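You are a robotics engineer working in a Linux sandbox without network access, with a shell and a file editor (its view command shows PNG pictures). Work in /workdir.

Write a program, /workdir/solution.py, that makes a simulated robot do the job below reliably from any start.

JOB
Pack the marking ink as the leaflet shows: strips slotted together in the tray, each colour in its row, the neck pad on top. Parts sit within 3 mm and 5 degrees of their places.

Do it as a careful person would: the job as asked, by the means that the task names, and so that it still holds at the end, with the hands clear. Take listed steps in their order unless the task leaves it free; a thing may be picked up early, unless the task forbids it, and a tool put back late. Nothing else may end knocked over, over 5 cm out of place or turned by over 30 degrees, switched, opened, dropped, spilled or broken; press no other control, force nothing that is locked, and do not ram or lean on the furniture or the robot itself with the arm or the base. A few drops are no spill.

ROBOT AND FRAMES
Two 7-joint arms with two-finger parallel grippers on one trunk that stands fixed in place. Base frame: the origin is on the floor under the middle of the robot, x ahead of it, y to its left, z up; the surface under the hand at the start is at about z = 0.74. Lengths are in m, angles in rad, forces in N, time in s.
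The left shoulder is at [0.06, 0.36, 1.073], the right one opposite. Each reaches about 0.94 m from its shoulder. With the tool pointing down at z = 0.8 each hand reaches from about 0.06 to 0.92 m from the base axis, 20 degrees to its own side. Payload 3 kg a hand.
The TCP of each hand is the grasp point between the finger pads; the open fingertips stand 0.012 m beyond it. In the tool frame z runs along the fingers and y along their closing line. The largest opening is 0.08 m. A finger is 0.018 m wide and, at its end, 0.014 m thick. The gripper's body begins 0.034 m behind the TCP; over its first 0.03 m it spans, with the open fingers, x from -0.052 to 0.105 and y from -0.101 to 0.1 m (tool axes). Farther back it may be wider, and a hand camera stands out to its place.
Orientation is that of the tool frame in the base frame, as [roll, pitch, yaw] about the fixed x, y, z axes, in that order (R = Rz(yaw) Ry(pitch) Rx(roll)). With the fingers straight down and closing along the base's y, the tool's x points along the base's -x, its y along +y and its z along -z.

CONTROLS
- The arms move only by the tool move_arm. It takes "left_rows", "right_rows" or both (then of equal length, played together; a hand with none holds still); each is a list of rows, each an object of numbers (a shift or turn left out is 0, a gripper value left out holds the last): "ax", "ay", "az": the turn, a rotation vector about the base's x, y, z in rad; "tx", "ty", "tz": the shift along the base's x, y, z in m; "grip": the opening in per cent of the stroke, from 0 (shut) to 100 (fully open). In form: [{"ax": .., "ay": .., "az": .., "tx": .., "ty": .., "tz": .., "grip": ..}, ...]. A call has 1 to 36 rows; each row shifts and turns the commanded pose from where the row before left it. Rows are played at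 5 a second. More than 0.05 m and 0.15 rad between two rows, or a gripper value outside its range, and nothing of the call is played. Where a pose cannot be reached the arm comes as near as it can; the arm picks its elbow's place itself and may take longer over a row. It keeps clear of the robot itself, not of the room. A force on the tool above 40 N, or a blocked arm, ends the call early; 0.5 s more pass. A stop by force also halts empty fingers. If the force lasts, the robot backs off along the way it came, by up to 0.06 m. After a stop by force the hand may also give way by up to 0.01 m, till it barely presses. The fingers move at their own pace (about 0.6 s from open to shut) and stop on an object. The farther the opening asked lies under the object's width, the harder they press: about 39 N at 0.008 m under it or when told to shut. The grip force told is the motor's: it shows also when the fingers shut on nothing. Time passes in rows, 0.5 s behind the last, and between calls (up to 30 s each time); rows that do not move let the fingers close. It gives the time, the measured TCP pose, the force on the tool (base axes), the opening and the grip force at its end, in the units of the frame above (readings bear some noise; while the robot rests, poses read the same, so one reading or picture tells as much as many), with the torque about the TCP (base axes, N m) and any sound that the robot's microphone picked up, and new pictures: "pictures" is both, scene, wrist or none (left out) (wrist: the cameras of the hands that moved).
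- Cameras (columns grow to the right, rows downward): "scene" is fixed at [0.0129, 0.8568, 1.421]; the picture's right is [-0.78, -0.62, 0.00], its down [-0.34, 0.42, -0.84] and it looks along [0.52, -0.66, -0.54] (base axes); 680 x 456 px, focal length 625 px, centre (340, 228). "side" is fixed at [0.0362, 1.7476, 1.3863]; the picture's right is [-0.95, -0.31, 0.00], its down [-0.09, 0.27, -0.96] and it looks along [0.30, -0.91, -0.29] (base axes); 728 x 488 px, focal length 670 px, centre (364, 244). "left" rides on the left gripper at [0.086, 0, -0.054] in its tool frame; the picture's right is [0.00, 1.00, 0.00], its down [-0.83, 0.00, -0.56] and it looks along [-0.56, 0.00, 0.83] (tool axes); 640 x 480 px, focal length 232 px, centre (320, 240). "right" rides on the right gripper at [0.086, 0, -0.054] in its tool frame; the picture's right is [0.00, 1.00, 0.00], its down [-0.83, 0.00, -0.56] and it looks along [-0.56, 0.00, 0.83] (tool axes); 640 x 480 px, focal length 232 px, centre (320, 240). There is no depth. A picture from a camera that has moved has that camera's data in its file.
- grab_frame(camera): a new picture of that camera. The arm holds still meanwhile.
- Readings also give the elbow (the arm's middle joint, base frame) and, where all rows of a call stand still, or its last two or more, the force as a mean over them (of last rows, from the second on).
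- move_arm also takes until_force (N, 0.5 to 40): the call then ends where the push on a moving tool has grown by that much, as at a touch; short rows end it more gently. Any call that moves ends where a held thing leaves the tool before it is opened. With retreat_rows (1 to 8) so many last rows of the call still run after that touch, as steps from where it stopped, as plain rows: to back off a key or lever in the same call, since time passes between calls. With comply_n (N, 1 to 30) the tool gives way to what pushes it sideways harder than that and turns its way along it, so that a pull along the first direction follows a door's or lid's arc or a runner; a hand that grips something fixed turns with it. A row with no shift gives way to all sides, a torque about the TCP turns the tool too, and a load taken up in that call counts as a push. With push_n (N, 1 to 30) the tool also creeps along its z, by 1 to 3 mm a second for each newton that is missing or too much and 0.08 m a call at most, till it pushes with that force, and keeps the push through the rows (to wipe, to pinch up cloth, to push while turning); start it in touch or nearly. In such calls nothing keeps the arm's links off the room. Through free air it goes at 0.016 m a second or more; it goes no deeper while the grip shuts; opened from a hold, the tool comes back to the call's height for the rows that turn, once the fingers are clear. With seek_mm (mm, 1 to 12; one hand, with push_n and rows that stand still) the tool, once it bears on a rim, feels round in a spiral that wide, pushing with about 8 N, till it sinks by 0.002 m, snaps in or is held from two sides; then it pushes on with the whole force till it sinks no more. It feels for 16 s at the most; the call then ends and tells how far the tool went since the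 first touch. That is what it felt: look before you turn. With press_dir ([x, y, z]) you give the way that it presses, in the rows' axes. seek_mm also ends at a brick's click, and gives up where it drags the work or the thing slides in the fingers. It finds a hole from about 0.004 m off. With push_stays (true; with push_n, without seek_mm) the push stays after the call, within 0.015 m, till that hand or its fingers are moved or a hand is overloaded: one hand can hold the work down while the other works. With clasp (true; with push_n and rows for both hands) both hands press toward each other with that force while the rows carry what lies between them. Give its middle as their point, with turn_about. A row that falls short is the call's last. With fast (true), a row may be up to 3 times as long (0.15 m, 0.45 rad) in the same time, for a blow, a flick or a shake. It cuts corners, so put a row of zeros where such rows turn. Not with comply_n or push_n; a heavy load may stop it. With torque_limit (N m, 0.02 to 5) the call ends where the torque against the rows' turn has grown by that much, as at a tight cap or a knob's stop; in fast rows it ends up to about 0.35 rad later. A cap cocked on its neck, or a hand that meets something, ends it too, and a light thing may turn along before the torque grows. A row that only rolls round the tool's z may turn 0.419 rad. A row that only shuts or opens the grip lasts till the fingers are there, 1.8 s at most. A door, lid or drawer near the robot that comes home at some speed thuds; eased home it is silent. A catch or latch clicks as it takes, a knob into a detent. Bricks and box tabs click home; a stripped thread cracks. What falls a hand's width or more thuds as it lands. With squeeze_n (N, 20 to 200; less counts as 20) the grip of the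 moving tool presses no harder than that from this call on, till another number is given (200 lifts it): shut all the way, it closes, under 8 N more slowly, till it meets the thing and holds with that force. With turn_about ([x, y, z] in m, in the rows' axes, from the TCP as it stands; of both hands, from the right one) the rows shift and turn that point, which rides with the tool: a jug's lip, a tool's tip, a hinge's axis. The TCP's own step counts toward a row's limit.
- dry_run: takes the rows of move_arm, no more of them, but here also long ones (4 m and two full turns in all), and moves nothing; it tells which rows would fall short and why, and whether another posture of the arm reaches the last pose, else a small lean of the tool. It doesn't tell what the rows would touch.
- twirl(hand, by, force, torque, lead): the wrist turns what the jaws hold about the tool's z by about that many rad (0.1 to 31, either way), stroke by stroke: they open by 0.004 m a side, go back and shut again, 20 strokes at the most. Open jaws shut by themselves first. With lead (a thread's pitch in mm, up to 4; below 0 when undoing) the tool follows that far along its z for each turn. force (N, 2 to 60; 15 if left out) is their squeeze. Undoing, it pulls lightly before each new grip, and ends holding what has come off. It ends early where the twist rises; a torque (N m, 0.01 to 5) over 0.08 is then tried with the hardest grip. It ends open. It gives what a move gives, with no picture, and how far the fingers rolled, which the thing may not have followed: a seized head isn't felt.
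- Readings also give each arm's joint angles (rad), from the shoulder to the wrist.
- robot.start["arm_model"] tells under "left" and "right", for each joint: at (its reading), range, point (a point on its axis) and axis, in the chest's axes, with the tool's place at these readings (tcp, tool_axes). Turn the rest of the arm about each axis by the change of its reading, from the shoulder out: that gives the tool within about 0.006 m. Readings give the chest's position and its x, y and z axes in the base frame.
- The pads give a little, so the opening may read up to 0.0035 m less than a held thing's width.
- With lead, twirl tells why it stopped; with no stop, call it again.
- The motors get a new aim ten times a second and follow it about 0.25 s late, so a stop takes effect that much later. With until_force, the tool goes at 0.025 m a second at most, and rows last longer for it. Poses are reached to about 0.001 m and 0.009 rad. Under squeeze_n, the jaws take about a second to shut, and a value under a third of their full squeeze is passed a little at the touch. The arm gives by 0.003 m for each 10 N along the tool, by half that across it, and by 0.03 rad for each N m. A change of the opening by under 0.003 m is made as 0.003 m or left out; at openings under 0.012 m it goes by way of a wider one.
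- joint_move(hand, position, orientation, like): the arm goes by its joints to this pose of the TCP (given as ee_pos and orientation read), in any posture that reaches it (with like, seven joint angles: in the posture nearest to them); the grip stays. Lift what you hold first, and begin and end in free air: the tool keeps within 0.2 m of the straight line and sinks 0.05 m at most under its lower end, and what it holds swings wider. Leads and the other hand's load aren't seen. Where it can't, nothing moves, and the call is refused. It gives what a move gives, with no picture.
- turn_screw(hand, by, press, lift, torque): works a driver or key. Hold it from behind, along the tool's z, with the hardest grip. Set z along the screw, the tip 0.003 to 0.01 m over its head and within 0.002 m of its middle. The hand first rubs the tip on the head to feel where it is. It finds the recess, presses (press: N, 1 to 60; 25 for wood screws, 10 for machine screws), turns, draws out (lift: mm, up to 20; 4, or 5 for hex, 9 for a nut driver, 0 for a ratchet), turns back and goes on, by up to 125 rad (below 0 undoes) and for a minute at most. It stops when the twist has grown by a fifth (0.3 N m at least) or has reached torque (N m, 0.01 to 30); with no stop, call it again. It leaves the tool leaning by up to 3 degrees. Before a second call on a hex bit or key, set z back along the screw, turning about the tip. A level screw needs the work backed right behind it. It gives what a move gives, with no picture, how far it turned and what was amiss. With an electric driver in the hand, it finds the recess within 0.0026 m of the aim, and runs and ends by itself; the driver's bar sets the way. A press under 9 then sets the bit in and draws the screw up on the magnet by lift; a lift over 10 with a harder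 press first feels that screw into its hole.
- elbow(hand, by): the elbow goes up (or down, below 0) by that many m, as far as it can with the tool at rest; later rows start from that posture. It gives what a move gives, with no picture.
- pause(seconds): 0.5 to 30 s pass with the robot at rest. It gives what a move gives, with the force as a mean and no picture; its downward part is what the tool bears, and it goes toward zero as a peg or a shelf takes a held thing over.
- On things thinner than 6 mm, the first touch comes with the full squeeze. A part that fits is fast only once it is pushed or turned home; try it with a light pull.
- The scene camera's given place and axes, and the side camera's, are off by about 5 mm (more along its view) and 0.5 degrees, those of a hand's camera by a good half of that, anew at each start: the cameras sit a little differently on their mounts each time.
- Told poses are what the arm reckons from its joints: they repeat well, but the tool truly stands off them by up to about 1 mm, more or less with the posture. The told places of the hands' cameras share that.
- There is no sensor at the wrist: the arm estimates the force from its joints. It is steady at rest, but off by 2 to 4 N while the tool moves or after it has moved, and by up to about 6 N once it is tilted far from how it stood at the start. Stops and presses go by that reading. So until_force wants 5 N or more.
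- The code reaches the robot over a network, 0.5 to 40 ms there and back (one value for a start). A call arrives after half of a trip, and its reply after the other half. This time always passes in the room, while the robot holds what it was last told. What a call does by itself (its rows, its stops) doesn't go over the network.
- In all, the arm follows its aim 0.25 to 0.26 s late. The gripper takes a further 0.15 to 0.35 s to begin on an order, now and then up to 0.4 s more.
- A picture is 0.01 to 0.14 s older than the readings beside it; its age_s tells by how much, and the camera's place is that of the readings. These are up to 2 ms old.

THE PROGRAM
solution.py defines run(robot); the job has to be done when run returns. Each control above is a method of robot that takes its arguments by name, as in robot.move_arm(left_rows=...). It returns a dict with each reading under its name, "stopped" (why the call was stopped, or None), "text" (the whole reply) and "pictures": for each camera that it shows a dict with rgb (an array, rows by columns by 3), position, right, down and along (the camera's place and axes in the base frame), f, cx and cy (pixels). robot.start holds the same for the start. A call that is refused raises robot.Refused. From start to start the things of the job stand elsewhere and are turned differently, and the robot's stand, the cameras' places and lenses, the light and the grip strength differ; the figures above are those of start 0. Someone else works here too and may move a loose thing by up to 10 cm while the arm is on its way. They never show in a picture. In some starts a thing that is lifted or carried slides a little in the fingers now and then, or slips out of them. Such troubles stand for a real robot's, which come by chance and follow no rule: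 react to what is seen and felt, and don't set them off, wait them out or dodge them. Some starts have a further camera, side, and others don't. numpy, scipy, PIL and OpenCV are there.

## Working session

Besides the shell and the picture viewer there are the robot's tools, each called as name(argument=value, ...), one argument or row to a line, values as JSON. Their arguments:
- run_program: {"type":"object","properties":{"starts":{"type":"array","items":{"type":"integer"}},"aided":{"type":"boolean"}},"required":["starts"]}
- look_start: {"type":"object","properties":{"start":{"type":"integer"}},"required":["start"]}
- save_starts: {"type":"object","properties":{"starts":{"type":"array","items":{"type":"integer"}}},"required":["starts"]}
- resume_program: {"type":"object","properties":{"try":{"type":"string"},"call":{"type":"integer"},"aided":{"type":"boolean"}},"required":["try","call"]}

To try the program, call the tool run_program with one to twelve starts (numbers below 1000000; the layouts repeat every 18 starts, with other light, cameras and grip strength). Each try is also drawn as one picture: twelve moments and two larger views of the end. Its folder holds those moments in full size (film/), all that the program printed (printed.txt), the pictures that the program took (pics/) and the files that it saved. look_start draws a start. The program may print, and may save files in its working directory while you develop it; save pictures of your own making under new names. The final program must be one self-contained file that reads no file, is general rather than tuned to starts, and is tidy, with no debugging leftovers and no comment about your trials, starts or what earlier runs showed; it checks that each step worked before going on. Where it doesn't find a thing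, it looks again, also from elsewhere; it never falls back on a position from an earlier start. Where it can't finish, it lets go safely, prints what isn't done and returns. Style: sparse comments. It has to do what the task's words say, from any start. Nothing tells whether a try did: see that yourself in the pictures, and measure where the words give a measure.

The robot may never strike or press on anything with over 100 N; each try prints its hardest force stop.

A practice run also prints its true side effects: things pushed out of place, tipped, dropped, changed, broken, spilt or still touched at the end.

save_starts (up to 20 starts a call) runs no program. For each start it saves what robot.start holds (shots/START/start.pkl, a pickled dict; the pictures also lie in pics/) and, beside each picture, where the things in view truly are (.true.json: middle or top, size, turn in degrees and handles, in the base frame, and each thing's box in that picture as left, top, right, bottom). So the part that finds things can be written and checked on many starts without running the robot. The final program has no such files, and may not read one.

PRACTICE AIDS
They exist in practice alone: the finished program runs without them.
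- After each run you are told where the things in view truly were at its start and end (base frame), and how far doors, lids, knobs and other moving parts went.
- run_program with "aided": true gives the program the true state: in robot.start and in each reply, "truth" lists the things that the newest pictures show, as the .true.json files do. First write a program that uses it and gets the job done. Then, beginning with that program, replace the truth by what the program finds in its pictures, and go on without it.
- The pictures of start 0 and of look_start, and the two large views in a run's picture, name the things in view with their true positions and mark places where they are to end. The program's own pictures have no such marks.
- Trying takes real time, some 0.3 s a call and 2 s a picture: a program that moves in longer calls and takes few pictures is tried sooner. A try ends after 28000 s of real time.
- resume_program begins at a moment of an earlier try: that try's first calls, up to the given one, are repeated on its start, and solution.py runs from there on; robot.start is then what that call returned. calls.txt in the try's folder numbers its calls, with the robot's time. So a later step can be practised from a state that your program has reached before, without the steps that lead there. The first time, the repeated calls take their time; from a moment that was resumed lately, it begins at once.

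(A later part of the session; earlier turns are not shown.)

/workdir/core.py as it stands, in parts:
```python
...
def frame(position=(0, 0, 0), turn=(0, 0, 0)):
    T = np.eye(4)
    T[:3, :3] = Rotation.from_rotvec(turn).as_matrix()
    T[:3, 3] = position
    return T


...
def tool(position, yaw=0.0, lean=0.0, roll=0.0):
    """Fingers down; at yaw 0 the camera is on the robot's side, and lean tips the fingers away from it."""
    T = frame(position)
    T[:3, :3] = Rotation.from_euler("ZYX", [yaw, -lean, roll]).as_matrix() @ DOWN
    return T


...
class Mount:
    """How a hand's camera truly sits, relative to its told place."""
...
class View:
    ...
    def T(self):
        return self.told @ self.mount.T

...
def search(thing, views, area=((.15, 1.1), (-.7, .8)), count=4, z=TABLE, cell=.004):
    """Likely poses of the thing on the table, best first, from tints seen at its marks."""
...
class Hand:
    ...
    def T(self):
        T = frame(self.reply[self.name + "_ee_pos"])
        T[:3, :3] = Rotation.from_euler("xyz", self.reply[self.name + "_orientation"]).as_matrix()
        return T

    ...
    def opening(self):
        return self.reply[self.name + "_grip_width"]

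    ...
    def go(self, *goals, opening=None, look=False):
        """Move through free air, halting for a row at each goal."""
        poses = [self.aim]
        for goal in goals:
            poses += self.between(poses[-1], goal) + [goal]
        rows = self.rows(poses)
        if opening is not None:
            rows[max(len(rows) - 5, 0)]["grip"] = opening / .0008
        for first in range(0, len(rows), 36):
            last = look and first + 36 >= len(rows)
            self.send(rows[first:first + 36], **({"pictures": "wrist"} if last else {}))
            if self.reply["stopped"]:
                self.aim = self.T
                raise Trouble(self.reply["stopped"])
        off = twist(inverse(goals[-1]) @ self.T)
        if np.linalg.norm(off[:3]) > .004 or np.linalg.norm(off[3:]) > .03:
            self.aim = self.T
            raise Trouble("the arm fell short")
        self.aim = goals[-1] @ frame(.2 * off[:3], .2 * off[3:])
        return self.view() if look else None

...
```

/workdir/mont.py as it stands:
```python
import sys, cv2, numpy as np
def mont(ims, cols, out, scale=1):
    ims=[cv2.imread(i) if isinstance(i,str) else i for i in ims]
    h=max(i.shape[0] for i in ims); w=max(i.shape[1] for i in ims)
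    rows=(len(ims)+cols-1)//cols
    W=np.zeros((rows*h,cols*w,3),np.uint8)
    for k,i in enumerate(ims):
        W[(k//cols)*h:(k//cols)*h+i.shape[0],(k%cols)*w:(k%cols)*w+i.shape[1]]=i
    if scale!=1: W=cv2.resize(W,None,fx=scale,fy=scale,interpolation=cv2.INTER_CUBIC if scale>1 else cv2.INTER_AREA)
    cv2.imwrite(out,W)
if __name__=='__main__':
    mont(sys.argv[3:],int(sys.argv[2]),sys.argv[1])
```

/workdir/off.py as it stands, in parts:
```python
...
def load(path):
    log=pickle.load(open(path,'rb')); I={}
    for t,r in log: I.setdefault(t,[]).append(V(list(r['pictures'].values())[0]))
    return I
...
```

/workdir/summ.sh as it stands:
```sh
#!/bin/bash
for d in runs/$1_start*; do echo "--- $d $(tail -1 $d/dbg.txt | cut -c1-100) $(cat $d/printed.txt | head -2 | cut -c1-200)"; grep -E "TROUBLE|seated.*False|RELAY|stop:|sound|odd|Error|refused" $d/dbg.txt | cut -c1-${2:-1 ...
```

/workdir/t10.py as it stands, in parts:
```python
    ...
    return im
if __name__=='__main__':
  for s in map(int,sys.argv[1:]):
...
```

```bash
cd /workdir; ./summ.sh 008 130 12 | sed 's/the held thing left the tool.*/LEFT/' | grep -v "TROUBLE.*stopped in row"
```

```text
--- runs/008_start1 END 133 314.7 Not done: no black bottle is in sight
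   stop: 83 186.4 stopped in row 5 (left hand): LEFT
   sound 83 thud
96 219s survey odd: [('black marking ink bottle', [0.682, -0.168, 0.76], 25.0, 90)]
!! TROUBLE 107 246.1 step no black bottle is in sight
119 276s survey odd: [('black marking ink bottle', [0.682, -0.168, 0.76], 25.0, 90)]
!! TROUBLE 119 276.4 step no black bottle is in sight
131 309s survey odd: [('black marking ink bottle', [0.682, -0.168, 0.76], 25.0, 90)]
!! TROUBLE 131 308.8 step no black bottle is in sight
--- runs/008_start10 END 176 409.9 Not done: no blue bottle is in sight
!! TROUBLE 61 138.6 step the short strip is not between the fingers
68 158s survey odd: []
111 259s relay RELAY
   stop: 149 339.7 stopped in row 14 (right hand): LEFT
   sound 149 thud
162 371s survey odd: [('blue marking ink bottle', [0.646, -0.018, 0.76], -17.0, 90)]
!! TROUBLE 162 370.7 step no blue bottle is in sight
174 404s survey odd: [('blue marking ink bottle', [0.646, -0.018, 0.76], -17.0, 90)]
!! TROUBLE 174 404.5 step no blue bottle is in sight
--- runs/008_start11 END 203 420.8 
--- runs/008_start12 END 176 396.7 Not done: stopped in row 3 (right hand): LEFT
!! TROUBLE 120 266.9 step the blue bottle is not where it was
127 284s survey odd: []
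!! TROUBLE 130 293.1 step the blue bottle is not where it was
137 309s survey odd: []
!! TROUBLE 140 319.0 step the blue bottle is not where it was
147 336s survey odd: []
   stop: 174 392.6 stopped in row 3 (right hand): LEFT
--- runs/008_start13 END 214 436.5 
!! TROUBLE 184 376.2 step the green bottle is not where it was
191 393s survey odd: []
--- runs/008_start2 END 182 422.1 Not done: no hand can bring the red bottle to its place
98 210s relay RELAY
!! TROUBLE 159 332.3 relay no hand can bring the red bottle to its place
166 358s survey odd: []
!! TROUBLE 166 358.2 relay no hand can bring the red bottle to its place
173 381s survey odd: []
!! TROUBLE 173 381.3 relay no hand can bring the red bottle to its place
180 410s survey odd: []
!! TROUBLE 180 409.8 relay no hand can bring the red bottle to its place
--- runs/008_start3 END 227 479.1 
!! TROUBLE 31 73.7 step the long strip is not where it was
38 91s survey odd: []
   stop: 126 276.6 stopped in row 5 (right hand): LEFT
134 292s survey odd: []
225 473s seated neck pad False
--- runs/008_start5 END 198 430.4 Not done: no red bottle is in sight
!! TROUBLE 61 128.4 step the short strip is not between the fingers
68 145s survey odd: []
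   stop: 171 361.5 stopped in row 5 (right hand): LEFT
184 393s survey odd: [('red marking ink bottle', [0.375, -0.321, 0.76], -102.0, 90)]
!! TROUBLE 184 392.8 step no red bottle is in sight
196 425s survey odd: [('red marking ink bottle', [0.375, -0.321, 0.76], -102.0, 90)]
!! TROUBLE 196 424.7 step no red bottle is in sight
--- runs/008_start6 END 116 248.2 Not done: no short strip is in sight
!! TROUBLE 54 110.5 step the short strip does not go in
62 128s survey odd: [('short strip', [0.604, 0.085, 0.824], -3.0, 19)]
!! TROUBLE 71 147.6 step the short strip does not go in
84 179s survey odd: [('short strip', [0.564, -0.213, 0.741], 131.0, 90), ('short strip', [0.651, -0.347, 0.822], -72.0, 20)]
!! TROUBLE 101 210.8 step the short strip does not go in
114 243s survey odd: [('short strip', [0.564, -0.213, 0.741], 131.0, 90), ('short strip', [0.644, -0.345, 0.82], -74.0, 20), ('sho
!! TROUBLE 114 243.1 step no short strip is in sight
--- runs/008_start7 END 195 441.9 Not done: no red bottle is in sight
   stop: 145 314.0 stopped in row 8 (left hand): LEFT
   sound 145 thud
158 346s survey odd: [('red marking ink bottle', [0.53, -0.097, 0.76], -33.0, 90)]
!! TROUBLE 169 371.6 step no red bottle is in sight
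181 402s survey odd: [('red marking ink bottle', [0.53, -0.097, 0.76], -33.0, 90)]
!! TROUBLE 181 401.9 step no red bottle is in sight
193 436s survey odd: [('red marking ink bottle', [0.53, -0.097, 0.76], -33.0, 90)]
!! TROUBLE 193 435.9 step no red bottle is in sight
--- runs/008_start8 END 200 399.2 
--- runs/008_start9 END 209 440.0 
22 65s survey odd: []
```

View /workdir/runs/008_start6/film.png

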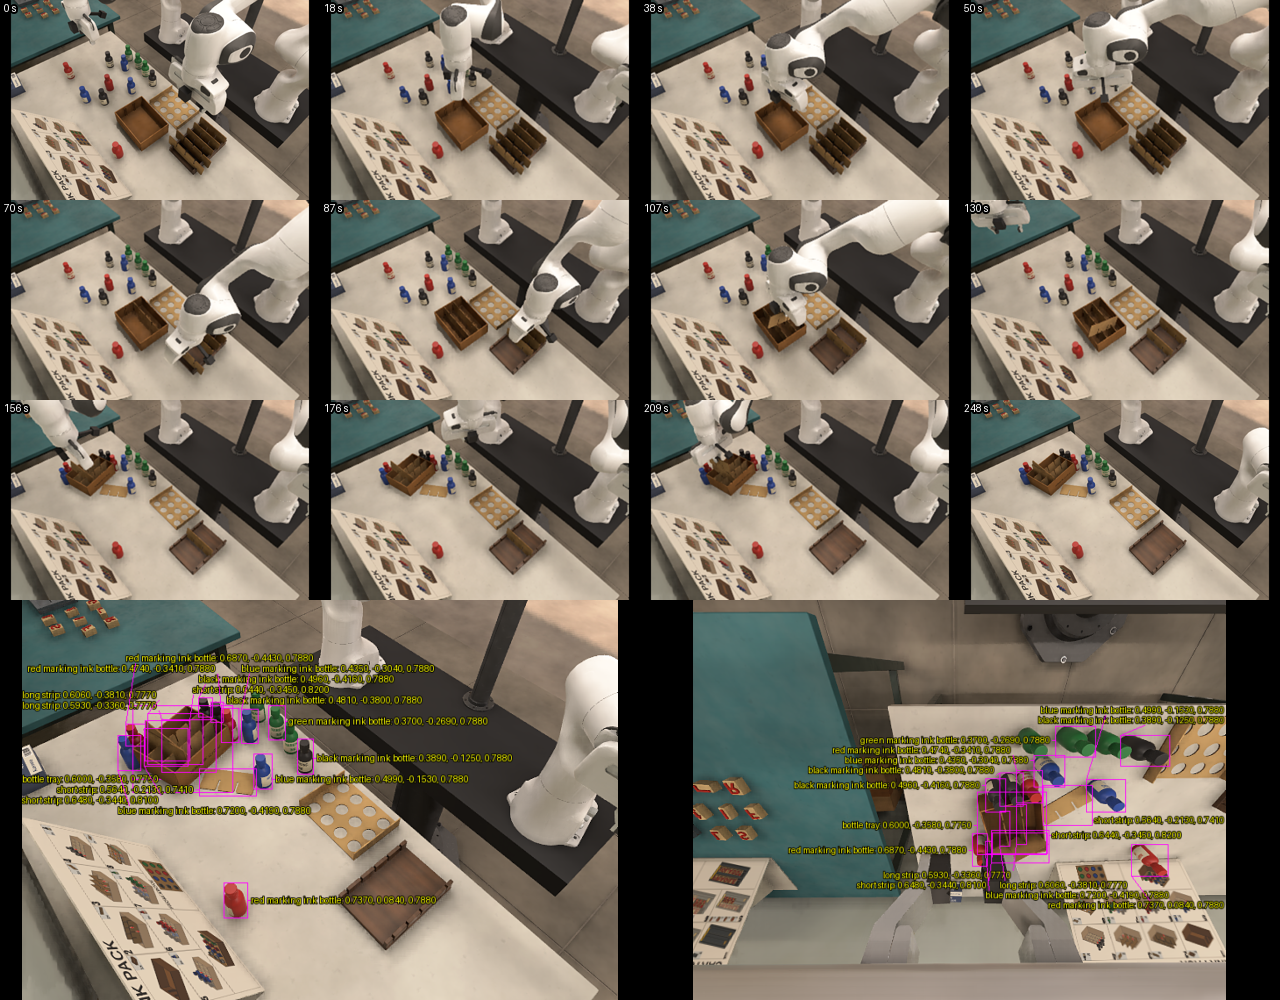

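```bash
cd /workdir; for d in runs/008_start* runs/007_start*; do echo -n "$d: "; grep "check_grasp" $d/dbg.txt | python -c "
import sys,re
o=[]
for l in sys.stdin:
    m=re.search(r'true \[(.*)\] tilt (\d+)',l)
    if m:
        v=list(map(float,m.group(1).split()))
        if max(map(abs,v))>2 or int(m.group(2))>1: o.append(l.strip().replace('check_grasp ',''))
print(' | '.join(o[:5]))"; done; sed -n '/^3[7-9] /,/^55 /p' runs/008_start6/dbg.txt | cut -c1-120 | head -30
```

```text
runs/008_start1: 33 92s strip w2.5 true [-1.2 0.3 2.7] tilt 0
runs/008_start10: 
runs/008_start11: 
runs/008_start12: 23 63s strip w2.7 true [-2.4 0.3 0.5] tilt 0
runs/008_start13: 
runs/008_start2: 
runs/008_start3: 23 60s strip w2.7 true [-2.4 -0.4 0.1] tilt 0
runs/008_start5: 23 60s strip w2.5 true [-2.5 0.2 0.1] tilt 0 | 33 78s strip w2.5 true [-2.4 -0.5 0.1] tilt 0 | 78 165s strip w2.2 true [-2.1 -1.1 -0.2] tilt 0
runs/008_start6: 46 98s strip w2.2 true [-3.2 0.2 -0.3] tilt 4 | 49 103s strip w2.6 true [-6.5 -0.0 -0.8] tilt 11 | 52 107s strip w2.6 true [-9.1 0.6 -1.8] tilt 18 | 68 143s strip w2.2 true [-2.2 -0.1 -0.3] tilt 0 | 69 144s strip w2.2 true [-2.1 -0.3 -0.0] tilt 0
runs/008_start7: 
runs/008_start8: 
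runs/008_start9: 
runs/007_start0: 
runs/007_start4: 33 79s strip w2.2 true [1.7 -0.1 4.7] tilt 4
37 84s locate tray (0.5835,0.0381,0.7400,-91.5) s0.76 c0.00 h233
37 84s seated long strip True
38 84s choose == left short strip lean -0.00 x 0.000 pick 0.292 put 0.508
39 86s locate strip rack (0.4644,0.2719,0.7400,-88.7) s0.77 c0.04 h396
41 89s feel 0.0 F[0.1, 1.0, 0.9]
41 89s locate strip rack (0.4643,0.2712,0.7400,-88.6) s0.66 c0.08 h414
43 94s check_grasp strip w2.2 true [-2.0 0.4 -0.5] tilt 0
43 94s locate tray (0.5841,0.0380,0.7400,-91.2) s0.99 c0.00 h345
45 97s feel 65.6 F[0.6, 0.3, 0.2]
46 98s check_grasp strip w2.2 true [-3.2 0.2 -0.3] tilt 4
46 98s locate tray (0.5841,0.0382,0.7400,-91.6) s0.99 c0.01 h342
48 101s feel 54.9 F[0.1, 0.8, 3.2]
49 103s check_grasp strip w2.6 true [-6.5 -0.0 -0.8] tilt 11
49 103s locate tray (0.5862,0.0386,0.7400,-92.2) s0.99 c0.01 h313
51 106s feel 46.7 F[0.7, 1.1, 1.5]
52 107s check_grasp strip w2.6 true [-9.1 0.6 -1.8] tilt 18
52 107s locate tray (0.5921,0.0377,0.7400,-92.5) s0.99 c0.00 h306
54 110s feel 48.1 F[-0.6, 1.3, 2.1]
!! TROUBLE 54 110.5 step the short strip does not go in
55 111s feel 0.0 F[1.2, 3.0, 2.8]
```

```bash
cd /workdir; cat > rp.py <<'E'
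import pickle,cv2,numpy as np,re
from core import *
from mont import mont
from t10 import draw
def read(d):
    out=[]
    with open(f'runs/{d}/log.pkl','rb') as f:
        while True:
            try: out.append(pickle.load(f))
            except EOFError: break
    return out
def decode(r):
    if isinstance(r,dict) and r.get('pictures'):
        r=dict(r); r['pictures']={k:{**p,'rgb':cv2.imdecode(p['rgb'],1)} for k,p in r['pictures'].items()}
    return r
class Run:
    def __init__(s,d):
        s.d=d; s.log=read(d); s.txt=open(f'runs/{d}/dbg.txt').read(); s.M={'left':Mount(),'right':Mount()}
        for h,v,sw in re.findall(r'calibrate (\w+) \[(.*)\] (\S+)',s.txt):
            x=np.array(list(map(float,v.split())))/1000; s.M[h].T=frame(x[:3],x[3:]); s.M[h].swell=float(sw)
    def hand(s,n):
        name,kw,r=s.log[n]; return kw.get('camera') or ('left' if 'left_rows' in kw else 'right')
    def view(s,n,h=None):
        h=h or s.hand(n); pic=decode(s.log[n][2])['pictures'][h]
        while not isinstance(s.log[n][2],dict) or h+'_ee_pos' not in s.log[n][2]: n-=1
        r=s.log[n][2]; T=frame(r[h+'_ee_pos']); T[:3,:3]=Rotation.from_euler('xyz',r[h+'_orientation']).as_matrix()
        return View(pic,s.M[h],T,r[h+'_grip_width'])
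    def pics(s,a,b): return [n for n in range(a,min(b,len(s.log))) if isinstance(s.log[n][2],dict) and s.log[n][2].get('pictures')]
    def truth(s,n,name=''):
        while not (isinstance(s.log[n][2],dict) and s.log[n][2].get('truth')): n-=1
        return [t for t in s.log[n][2]['truth'] if name in t['name']]
def img(v,t=''):
    im=np.clip(np.maximum(v.rgb[...,::-1],0)**.8*210,0,255).astype(np.uint8).copy(); cv2.putText(im,str(t),(5,470),0,.7,(0,255,255),2); return im
if __name__=='__main__':
    import sys
    R=Run(sys.argv[1]); ns=R.pics(int(sys.argv[2]),int(sys.argv[3])+1)
    mont([img(R.view(n),n) for n in ns],min(3,len(ns)),'v/a.png')
E
python rp.py 008_start6 39 46; python - <<'E'
from rp import *
R=Run('008_start6')
for n in (39,41,43,46):
    print(n,[(t['centre'],t['yaw']) for t in R.truth(n) if 'bottle' not in t['name'] or 'tray' in t['name']],R.view(n).tool[:3,3])
print(R.log[45][2]['text'][:600])
E
```

```text
39 [([0.583, 0.038, 0.775], -91.0), ([0.56, 0.039, 0.777], -92.0), ([0.607, 0.036, 0.777], -91.0), ([0.384, 0.269, 0.785], -88.0), ([0.424, 0.27, 0.785], -89.0), ([0.464, 0.271, 0.785], -89.0)] [0.4256 0.2692 0.9166]
41 [([0.583, 0.038, 0.775], -91.0), ([0.56, 0.039, 0.777], -92.0), ([0.607, 0.036, 0.777], -91.0), ([0.384, 0.269, 0.785], -88.0), ([0.424, 0.27, 0.785], -89.0), ([0.464, 0.271, 0.785], -89.0)] [0.4256 0.2703 0.8138]
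43 [([0.583, 0.038, 0.775], -91.0), ([0.56, 0.039, 0.777], -92.0), ([0.607, 0.036, 0.777], -91.0), ([0.385, 0.269, 0.785], -89.0), ([0.588, 0.085, 0.887], -1.0), ([0.465, 0.271, 0.785], -89.0)] [0.5867 0.0846 0.9153]
46 [([0.584, 0.038, 0.775], -92.0), ([0.561, 0.038, 0.777], -92.0), ([0.607, 0.038, 0.777], -92.0), ([0.385, 0.269, 0.785], -89.0), ([0.589, 0.085, 0.887], -1.0), ([0.465, 0.271, 0.785], -89.0)] [0.5865 0.0849 0.9155]
clock: 96.8
left_ee_pos: [0.5875, 0.0848, 0.8684]
left_orientation: [3.142, 0.016, 3.117]
left_contact_force: [0.6, 0.3, 0.2]
left_wrist_torque: [0.03, -0.04, 0.0]
left_grip_width: 0.0022
left_grip_force: 32.9
left_joint angles: [-0.197, 0.545, 0.696, 2.039, -0.534, 0.726, 0.813]
left_elbow: [0.2841, 0.351, 1.3101]
right_ee_pos: [0.3301, -0.501, 1.1201]
right_orientation: [3.138, 0.002, 3.14]
right_contact_force: [-1.0, 0.7, 1.6]
right_wrist_torque: [-0.11, -0.03, -0.12]
right_grip_width: 0.08
right_grip_force: 0.1
right_joint angles: [-0.675, -0.834, 0.155, 2.658, 0.122, 1.312, -0.6]
right_el
```

View /workdir/v/a.png

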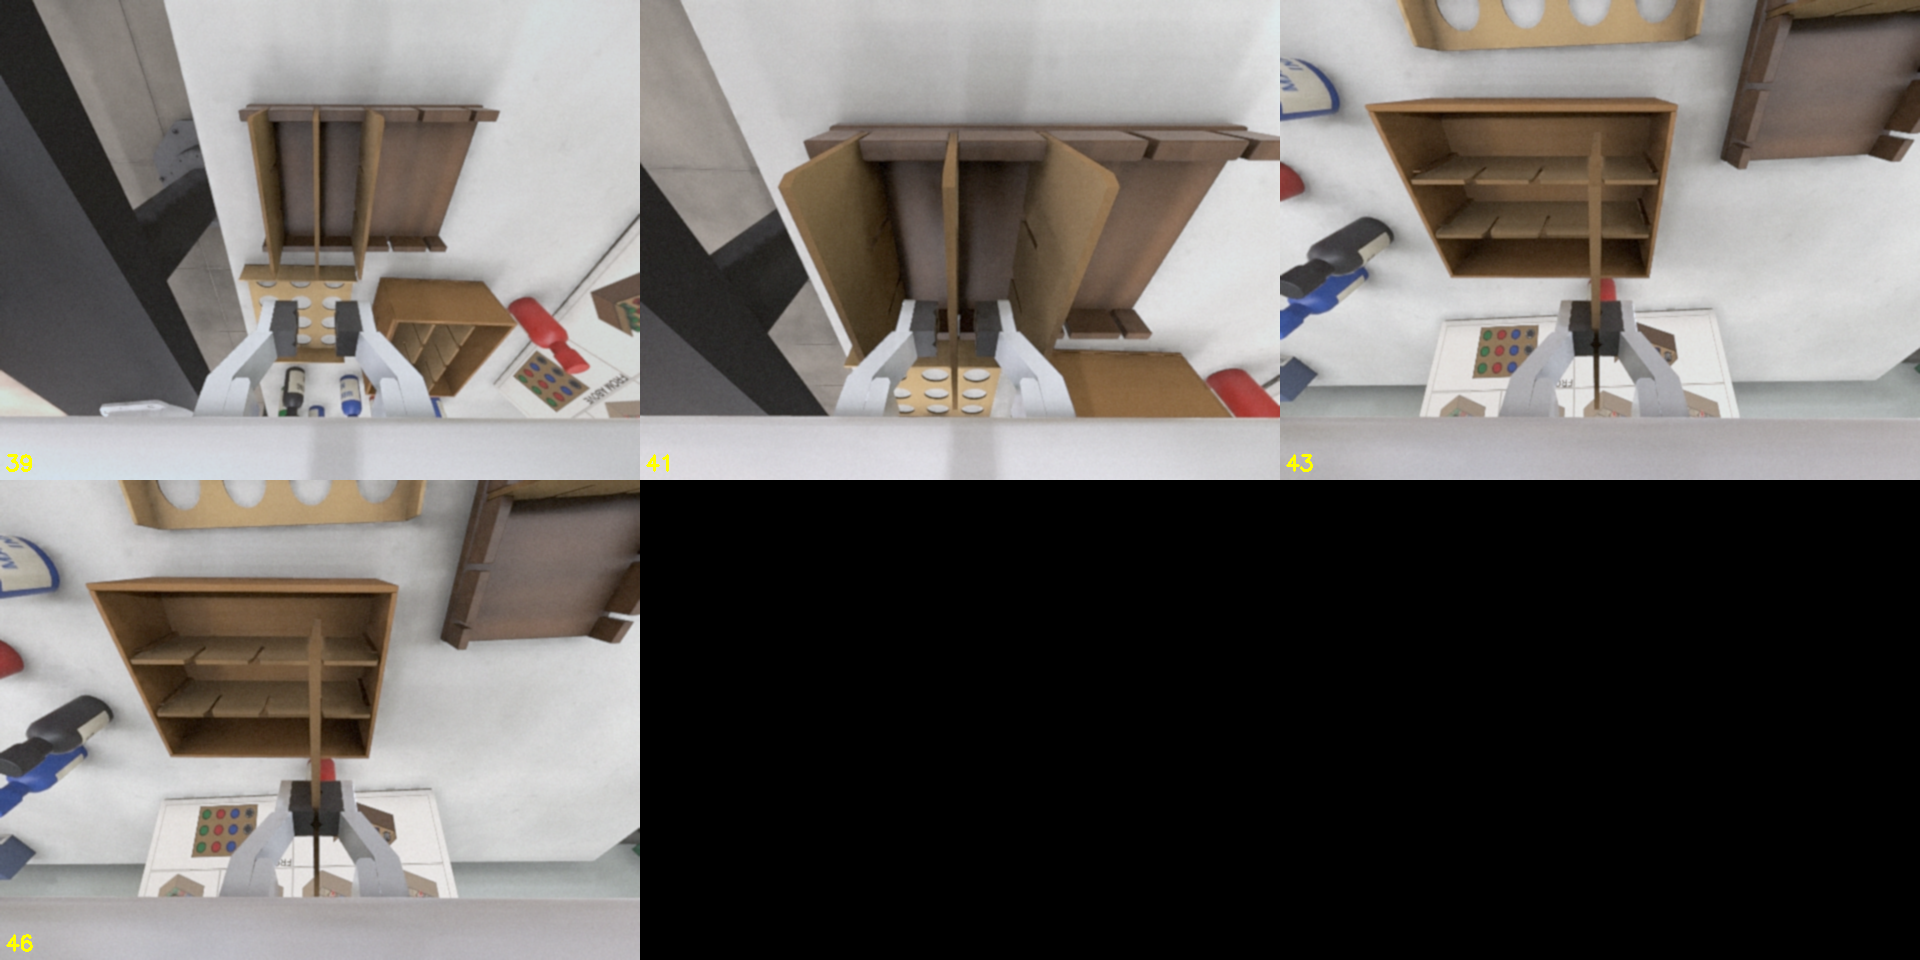

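```bash
cd /workdir && wc -l src/*.py && cat src/a_geom.py src/b_things.py
```

```text
   88 src/a_geom.py
  134 src/b_things.py
  235 src/c_see.py
  138 src/d_hand.py
  374 src/e_job.py
   73 src/z_debug.py
 1042 total
"""Pack the marking ink: divider strips, bottles by colour, neck pad. Sees with the wrist cameras only."""
import copy
import itertools

import cv2
import numpy as np
from scipy.spatial import Delaunay, cKDTree
from scipy.spatial.transform import Rotation

TABLE = 0.74
PITCH = 0.047
RIM = 0.07
STRIP_HEIGHT = 0.066
BOTTLE_HEIGHT = 0.096
INKS = ("black", "blue", "red", "green")
DOWN = np.diag([-1.0, 1.0, -1.0])


class Trouble(Exception):
    """A step did not work; it may be tried again."""


# ---------------------------------------------------------------- geometry

def wrap(angle):
    return (angle + np.pi) % (2 * np.pi) - np.pi


def ramp(x, zero, one):
    return np.clip((x - zero) / (one - zero), 0, 1)


def frame(position=(0, 0, 0), turn=(0, 0, 0)):
    T = np.eye(4)
    T[:3, :3] = Rotation.from_rotvec(turn).as_matrix()
    T[:3, 3] = position
    return T


def flat(x, y, z, yaw=0.0):
    return frame((x, y, z), (0, 0, yaw))


def tool(position, yaw=0.0, lean=0.0, roll=0.0):
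    """Fingers down; at yaw 0 the camera is on the robot's side, and lean tips the fingers away from it."""
    T = frame(position)
    T[:3, :3] = Rotation.from_euler("ZYX", [yaw, -lean, roll]).as_matrix() @ DOWN
    return T


def moved(T, dx=0.0, dy=0.0, dz=0.0):
    return frame((dx, dy, dz)) @ T


def apply(T, points):
    return np.asarray(points) @ T[:3, :3].T + T[:3, 3]


def inverse(T):
    return np.linalg.inv(T)


def twist(T):
    return np.r_[T[:3, 3], Rotation.from_matrix(T[:3, :3]).as_rotvec()]


def heading(T):
    return np.arctan2(T[1, 0], T[0, 0])


def apart(A, B):
    return np.linalg.norm(A[:3, 3] - B[:3, 3])


def grid(xs, ys, zs):
    return np.array(list(itertools.product(xs, ys, zs)), float)


def lathe(profile, count=24):
    a = np.linspace(0, 2 * np.pi, count, endpoint=False)
    return np.vstack([np.c_[r * np.cos(a), r * np.sin(a), np.full(count, z)] for r, z in profile])


def border(hx, hy, z, step):
    xs, ys = (np.linspace(-h, h, int(2 * h / step) + 2) for h in (hx, hy))
    return np.vstack([grid(xs, (-hy, hy), [z]), grid((-hx, hx), ys[1:-1], [z])])


# ---------------------------------------------------------------- the things

class Thing:
    """A rigid thing. parts: convex point sets that make its outline; marks: (tint, points, weight)
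    that a coarse search scores; hull: points that the hands keep clear of; turns: its symmetry;
    grasps: tool poses in its frame, each with a cost; entry: how far it slides in to its place."""
    parts = marks = hull = grasps = ()
    yaws = np.radians(np.arange(0, 180, 3))
    turns = (0, np.pi)
    T = None

    @property
    def xy(self):
        return self.T[:2, 3]

    def judged(self, points):
        return np.ones(len(points), bool)

    def variants(self, T):
        return [T @ flat(0, 0, 0, turn) for turn in self.turns]

    def like(self, T, former):
        """The pose, among those that look like T, that is turned most like the former one."""
        return T if former is None else max(self.variants(T), key=lambda V: np.trace(V[:3, :3].T @ former[:3, :3]))


class Tray(Thing):
    name, tint = "tray", "card"
    parts = [grid((-.0965, .0965), (-.073, .073), (0, RIM))]
    marks = [("tray", border(.090, .067, RIM, .03), 1), ("tray", border(.090, .067, 0, .03), 1),
             ("tray", border(.106, .083, RIM, .03), -.7), ("tray", border(.106, .083, 0, .03), -.3)]
    hull = np.vstack([border(.0965, .073, z, .008) for z in (.03, .05, RIM)])


class Pad(Thing):
    name, tint = "neck pad", "card"
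    width, wide, narrow, entry = .003, .018, .0125, .03
    holes = grid(PITCH * (np.arange(4) - 1.5), PITCH * (np.arange(3) - 1), [.003])
    parts = [grid((-.0965, .0965), (-.0725, .0725), (0, .003))] + [
        grid((s * .0935, s * .0965), (-.0725, .0725), (0, .03)) for s in (-1, 1)]
    marks = [("card", grid(PITCH * (np.arange(5) - 2) * .96, (-.067, -.0235, .0235, .067), [.003]), 1),
             ("card", grid(PITCH * (np.arange(3) - 1), PITCH * (np.arange(3) - 1), [.003]), .5),
             ("card", holes, -1.2), ("card", grid(np.linspace(-.08, .08, 5), (-.082, .082), [.003]), -.3)]
    hull = np.vstack([border(.0965, .0725, .003, .01), grid((-.095, .095), np.linspace(-.072, .072, 19), [.03])])
    # By a flap, where the inner finger will come down between two caps.
    grasps = [(tool((.095, y, .024), yaw, lean), 2 * abs(lean)) for y in (-PITCH / 2, PITCH / 2)
              for yaw in (-np.pi / 2, np.pi / 2) for lean in (0, -.15, .15, -.3)]


class Strip(Thing):
    tint = "card"
    width, wide, narrow, entry = .003, .016, .014, STRIP_HEIGHT

    def __init__(self, long, T=None):
        self.T, self.long = T, long
        self.name = "long strip" if long else "short strip"
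        self.half = half = .0915 if long else .068
        faces = (-.0015, .0015)
        self.parts = [np.vstack([grid((-half, half), faces, (.006, STRIP_HEIGHT - .006)),
                                 grid((.0035 - half, half - .0035), faces, (0, STRIP_HEIGHT))])]
        self.hull = grid(np.linspace(-half, half, 24), [0], (.03, STRIP_HEIGHT))
        self.grasps = [(tool((x, 0, STRIP_HEIGHT - .004), 0, lean), 2 * abs(lean) + 30 * abs(x))
                       for x in ((0, -.0235, .0235, -.06, .06) if long else (0, -PITCH, PITCH))
                       for lean in (0, -.15, .12, -.3, -.4)]


class Rack(Thing):
    name, tint = "strip rack", "brown"
    yaws = np.radians(np.arange(0, 360, 3))
    turns = (0,)
    stand = [grid((-.0685, .0685), (-.1, .1), (0, .012))] + [
        grid((s * .0605, s * .0685), (-.1, .1), (0, .032)) for s in (-1, 1)]
    hull = border(.0685, .1, .032, .008)

    def __init__(self):
        self.strips = {Strip(k > 2): flat(0, .04 * (k - 2), .012) for k in range(5)}

    @property
    def parts(self):
        return self.stand + [apply(at, strip.parts[0]) for strip, at in self.strips.items()]

    @property
    def marks(self):
        return [("brown", border(.062, .094, .01, .03), 1), ("brown", border(.08, .112, .01, .03), -.7),
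                ("rack", border(.064, .094, .03, .03), .5), ("tray", grid((-.04, 0, .04), (-.06, 0, .06), [.03]), -1)] + [
            ("card", apply(at, grid(np.linspace(-1, 1, 5) * (strip.half - .008), [0], [.058])), .14)
            for strip, at in self.strips.items()]


class Bottle(Thing):
    width, wide, narrow, entry = .024, .042, .032, STRIP_HEIGHT
    yaws = [0.0]
    turns = np.radians(np.arange(0, 360, 7.5))
    parts = [lathe([(.019, 0), (.0198, .002), (.0198, .052), (.0185, .058), (.015, .0625), (.0095, .0655)]),
             lathe([(.0095, .065), (.0095, .078)]), lathe([(.012, .077), (.012, BOTTLE_HEIGHT)])]
    hull = lathe([(.02, .03), (.02, .055), (.012, .08), (.012, BOTTLE_HEIGHT)], 12)
    grasps = [(tool((0, 0, .088), 0, lean), 2 * abs(lean)) for lean in (0, -.15, .12, -.3, -.42)]

    def __init__(self, ink, T=None):
        self.T, self.tint, self.name = T, ink, ink + " bottle"
        self.marks = [(ink, lathe([(.007, .095)], 6), 1), (ink, lathe([(.013, .055)], 6), 1),
                      (ink, lathe([(.024, .095)], 10), -.8), (ink, lathe([(.032, .055)], 10), -.7)]

    def judged(self, points):
        """The pale label hides the outline of the body."""
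        return (points[:, 2] < .004) | (points[:, 2] > .048)


def on_sheet(us, vs):
    """Points of the leaflet, which leans back by 30 degrees; u to its reader's right, v up the slant."""
    return np.array([(v * .5, -u, v * .866) for u in us for v in vs])


class Leaflet(Thing):
    """Known by its 'from above' panel, whose middle is at u = 0."""
    name, tint = "leaflet", "print"
    yaws = np.radians(np.arange(-60, 61, 4))
    turns = (0,)
    rows = [on_sheet([u], (.0305, .0525, .0745)) for u in (-.033, -.011, .011, .033)]
    parts = [on_sheet((-.045, .045), (.019, .087))]
    marks = [("ink", np.vstack(rows), 1.5), ("card", on_sheet((-.022, 0, .022), (.0415, .0635)), .7),
             ("print", on_sheet((-.04, -.02, 0, .02, .04), (.024, .082)), .5),
             ("print", on_sheet((-.053, .053), (.0305, .0525, .0745)), -1),
             ("print", on_sheet((-.03, 0, .03), (.011, .095)), -1)]
    hull = on_sheet(np.linspace(-.315, .113, 36), np.linspace(0, .31, 28))


class Place:
    """Where a part belongs, in the tray's frame."""

    def __init__(self, name, at):
        self.name, self.at, self.part = name, at, None
```

```bash
cd /workdir && cat src/c_see.py
```

```text
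# ---------------------------------------------------------------- seeing

def finger_parts(opening):
    """The two fingers in the tool frame, with some margin."""
    parts = []
    for side in (-1, 1):
        for sections in (((.013, 0, .015), (-.013, 0, .017)), ((-.008, .004, .018), (-.036, .008, .04))):
            parts.append(np.vstack([grid((-.011, .011), side * (opening / 2 + np.array([inner, outer])), [z])
                                    for z, inner, outer in sections]))
    return parts


class Mount:
    """How a hand's camera truly sits, relative to its told place."""

    def __init__(self):
        self.T = np.eye(4)
        self.swell = 0.0


class View:
    def __init__(self, picture, mount, tool_pose, opening):
        self.mount, self.tool, self.opening = mount, tool_pose, opening
        u, _, vt = np.linalg.svd(np.c_[picture["right"], picture["down"], picture["along"]])
        self.told = frame(picture["position"])
        self.told[:3, :3] = u @ vt
        self.f = picture["f"]
        self.centre = np.array([picture["cx"], picture["cy"]]) - .5
        rgb = cv2.GaussianBlur(np.asarray(picture["rgb"], np.float32), (0, 0), .7)
        self.size = rgb.shape[:2]
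        upper = rgb[:self.size[0] * 5 // 8:4, ::4].reshape(-1, 3)
        pale = upper.min(1)
        low, high = np.percentile(pale, [80, 97])
        self.rgb = rgb / np.median(upper[(pale >= low) & (pale <= high)], 0)
        self.tints = {}
        hand = [apply(tool_pose, p) for p in finger_parts(opening)]
        blind = cv2.dilate(self.paint(hand), np.ones((13, 13), np.uint8))
        blind[int(self.project(apply(tool_pose, [(.031, 0, -.034)]))[0, 1]):] = 1
        self.free = 1 - blind.astype(np.float32)

    @property
    def T(self):
        return self.told @ self.mount.T

    def project(self, points):
        q = apply(inverse(self.T), points)
        return self.centre + self.f * q[:, :2] / np.maximum(q[:, 2:], .01)

    def paint(self, parts):
        mask = np.zeros(self.size, np.uint8)
        for part in parts:
            cv2.fillConvexPoly(mask, cv2.convexHull((self.project(part) * 8).round().astype(np.int32)), 1, 8, 3)
        return mask

    def behind(self, parts):
        """The same view without the pixels that these parts cover."""
        other = copy.copy(self)
        other.free = self.free * (1 - cv2.dilate(self.paint(parts), np.ones((9, 9), np.uint8)))
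        return other

    def tint(self, name):
        """How much each pixel looks like the named material, 0 to 1."""
        if not self.tints:
            r, g, b = cv2.split(np.log(self.rgb + .03))
            warm, light = r - g, (r + g + b) / 3
            chroma, hue = np.hypot(warm, g - b), np.arctan2(g - b, warm)

            def hued(degrees, width, strength):
                off = np.degrees(abs(wrap(hue - np.float32(np.radians(degrees)))))
                return ramp(chroma, .6 * strength, strength) * ramp(off, 1.4 * width, width)

            t = dict(card=hued(57, 20, .28), red=hued(3, 18, .55), green=hued(150, 25, .45), blue=hued(-115, 25, .4),
                     black=ramp(chroma, .2, .12) * ramp(light, -.45, -.8),
                     rack=hued(18, 24, .17) * ramp(chroma, .6, .45) * ramp(light, -.4, -.7),
                     bare=ramp(chroma, .2, .12) * ramp(light, -.65, -.4))
            t["tray"] = t["card"] * ramp(warm, .25, .3)
            t["brown"] = np.minimum(t["card"] + t["rack"], 1)
            t["ink"] = t["red"] + t["green"] + t["blue"]
            t["print"] = 1 - t["bare"]
            self.tints.update(t)
        return self.tints[name]

    def read(self, name, points):
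        """The tint at these points, and whether each is in sight."""
        uv = self.project(points)
        return sample(self.tint(name), uv), sample(self.free, uv) > .9

    def outline(self, thing, T):
        """Points along the thing's outline in this view: in its own frame, in pixels, and outward normals."""
        world = [apply(T, part) for part in thing.parts]
        found = []
        for part, points in zip(thing.parts, world):
            uv = self.project(points)
            ring = cv2.convexHull(uv.astype(np.float32), returnPoints=False)[:, 0]
            ring = np.r_[ring, ring[0]]
            along = np.diff(uv[ring], axis=0)
            length = np.maximum(np.linalg.norm(along, axis=1), 1e-6)
            ends = np.r_[0, np.cumsum(length)]
            at = np.arange(1, ends[-1], max(2.5, ends[-1] / 500))
            k = np.searchsorted(ends, at) - 1
            share = ((at - ends[k]) / length[k])[:, None]
            normal = along[k][:, ::-1] / length[k, None] * (1, -1)
            found.append(np.c_[part[ring[k]] * (1 - share) + part[ring[k + 1]] * share, normal])
        own, normal = np.split(np.vstack(found), [3], axis=1)
        points = apply(T, own)
        uv = self.project(points)
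        keep = (sample(self.paint(world).astype(np.float32), uv + 2.2 * normal) < .2) & thing.judged(own)
        keep &= (sample(self.free, uv + 3 * normal) > .9) & (sample(self.free, uv - 3 * normal) > .9)
        keep &= apply(inverse(self.T), points)[:, 2] > .02
        return own[keep], uv[keep], normal[keep]

    def edges(self, name, uv, normal, reach):
        """For each outline point: how far out the edge of that tint lies (nan if none), and whether bare
        table shows where the thing should be."""
        steps = np.arange(-reach - 2, reach + 2.01, .5)
        spots = uv[:, None] + normal[:, None] * steps[:, None]
        colour, tint = sample(self.rgb, spots), sample(self.tint(name), spots)
        slope = np.linalg.norm(colour[:, 2:] - colour[:, :-2], axis=2)
        before, here, after = slope[:, 2:-4], slope[:, 3:-3], slope[:, 4:-2]
        change = np.maximum(tint[:, :-8], tint[:, 1:-7]) - np.minimum(tint[:, 8:], tint[:, 7:-1])
        peak = (here >= before) & (here >= after) & (change > .45) & (here > .02)
        score = peak * change * np.sqrt(here) * (1 - .4 * abs(steps[4:-4]) / reach)
        k, i = score.argmax(1), np.arange(len(uv))
        a, b, c = before[i, k], here[i, k], after[i, k]
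        offset = steps[4:-4][k] + .25 * (c - a) / np.maximum(2 * b - a - c, 1e-6)
        bare = sample(self.tint("bare"), uv - 2 * normal) > .6
        return np.where(score[i, k] > 0, offset, np.nan), bare


def sample(image, uv):
    spots = np.asarray(uv, np.float32).reshape(len(uv), -1, 2) if len(uv) else np.zeros((1, 1, 2), np.float32)
    values = cv2.remap(image, spots, None, cv2.INTER_LINEAR, borderValue=0)[:len(uv)]
    return values.reshape(uv.shape[:-1] + image.shape[2:])


ON_TABLE = (.05, .05, 0, 0, 0, .5)


class Match:
    """A fitted pose; hits: outline points that agree; share: their part of those in sight; clash: the
    part that lies over bare table instead; spread: what a pixel of error means for the pose."""

    def __init__(self, T, hits, total, bare, spread):
        self.T, self.hits, self.total, self.spread = T, hits, total, spread
        self.share, self.clash = hits / max(total, 1), bare / max(hits + bare, 1)

    @property
    def good(self):
        return self.hits >= 20 and self.share > .35 and self.clash < .27 and self.share - self.clash > .2

    @property
    def merit(self):
        return (self.share - self.clash) * self.hits ** .3


def fit(thing, views, T, slack=ON_TABLE, about=None, reaches=(10, 6, 3, 2, 2), mount=None):
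    """Move T till the thing's outline lies on the edges in the views. slack: how far it may be off, along
    and round the axes of about. With mount, that camera's seat and the swell of its edges are fitted too."""
    start = F = frame(T[:3, 3]) if about is None else about
    link = inverse(F) @ T
    prior = np.r_[slack, (.004,) * 3 + (.006,) * 3 + (.3,) if mount else (0,) * 7]
    free = prior > 0
    for reach in reaches:
        rows, errors, total, bare = [], [], 0, 0
        for view in views:
            own, uv, normal = view.outline(thing, F @ link)
            offset, empty = view.edges(thing.tint, uv, normal, reach)
            ok = np.isfinite(offset)
            total += len(own)
            bare += np.sum(empty & ~(abs(offset) < 1.2))
            p, normal = apply(link, own[ok]), normal[ok]
            seen = inverse(view.T) @ F
            q = apply(seen, p)
            g = view.f / q[:, 2:] * np.c_[normal, -(normal * q[:, :2]).sum(1) / q[:, 2]]
            h = g @ seen[:3, :3]
            camera = np.c_[-g, -np.cross(q, g), np.ones(len(q))] * (view.mount is mount)
            rows.append(np.c_[h, np.cross(p, h), camera])
            errors.append(offset[ok] - view.mount.swell)
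        J, e = np.vstack(rows)[:, free], np.concatenate(errors)
        sofar = np.r_[twist(inverse(start) @ F), (*twist(mount.T), mount.swell) if mount else (0,) * 7][free]
        stiff, x = 1 / prior[free] ** 2, np.zeros(free.sum())
        for scale in (reach, reach / 2, reach / 4, reach / 5):
            w = 1 / (1 + ((e - J @ x) / scale) ** 2) ** 2
            H = J.T @ (J * w[:, None]) + np.diag(stiff)
            x = np.linalg.solve(H, J.T @ (w * e) - stiff * sofar)
        step = np.zeros(13)
        step[free] = x
        F = F @ frame(step[:3], step[3:6])
        if mount:
            mount.T = mount.T @ frame(step[6:9], step[9:12])
            mount.swell += step[12]
    spread = np.zeros(13)
    spread[free] = np.sqrt(np.diag(np.linalg.inv(H)))
    return Match(F @ link, int(np.sum(abs(e - J @ x) < .9)), total, bare, spread[:6])


def search(thing, views, area=((.15, 1.1), (-.7, .8)), count=4, z=TABLE, cell=.004):
    """Likely poses of the thing on the table, best first, from tints seen at its marks."""
    edge = int(.16 / cell)
    corner = np.array(area)[:, 0] - edge * cell
    shape = (np.diff(area)[:, 0] / cell).astype(int) + 1
    maps = {}

    def layer(name, height):
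        if (name, height) not in maps:
            total, weight = 0, .3
            for view in views:
                plane = inverse(view.T)[:3] @ [[0, cell, corner[0]], [cell, 0, corner[1]], [0, 0, z + height], [0, 0, 1]]
                lens = np.array([[view.f, 0, view.centre[0]], [0, view.f, view.centre[1]], [0, 0, 1]])
                both = np.dstack([view.tint(name) * view.free, view.free])
                both = cv2.warpPerspective(both, lens @ plane, tuple(int(n) for n in shape[::-1] + 2 * edge),
                                           flags=cv2.INTER_LINEAR | cv2.WARP_INVERSE_MAP)
                rows, columns = np.indices(both.shape[:2])
                ahead = plane[2] @ (0, 0, 1) + plane[2, 0] * columns + plane[2, 1] * rows > .03
                total, weight = total + both[..., 0] * ahead, weight + both[..., 1] * ahead
            maps[name, height] = cv2.GaussianBlur((total / weight).astype(np.float32), (0, 0), .6)
        return maps[name, height]

    best, turned = np.full(shape, -9, np.float32), np.zeros(shape)
    for yaw in thing.yaws:
        score = np.zeros(shape, np.float32)
        for name, points, weight in thing.marks:
            for x, y, height in apply(flat(0, 0, 0, yaw), points):
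                i, j = edge + round(x / cell), edge + round(y / cell)
                score += layer(name, round(height * 200) / 200)[i:i + shape[0], j:j + shape[1]] * (weight / len(points))
        turned[score > best] = yaw
        best = np.maximum(best, score)
    poses = []
    while len(poses) < count and best.max() > .3:
        i, j = np.unravel_index(best.argmax(), shape)
        poses.append(flat(*(corner + cell * (edge + np.array([i, j]))), z, turned[i, j]))
        cv2.circle(best, (int(j), int(i)), int(.025 / cell), 0, -1)
    return poses
```

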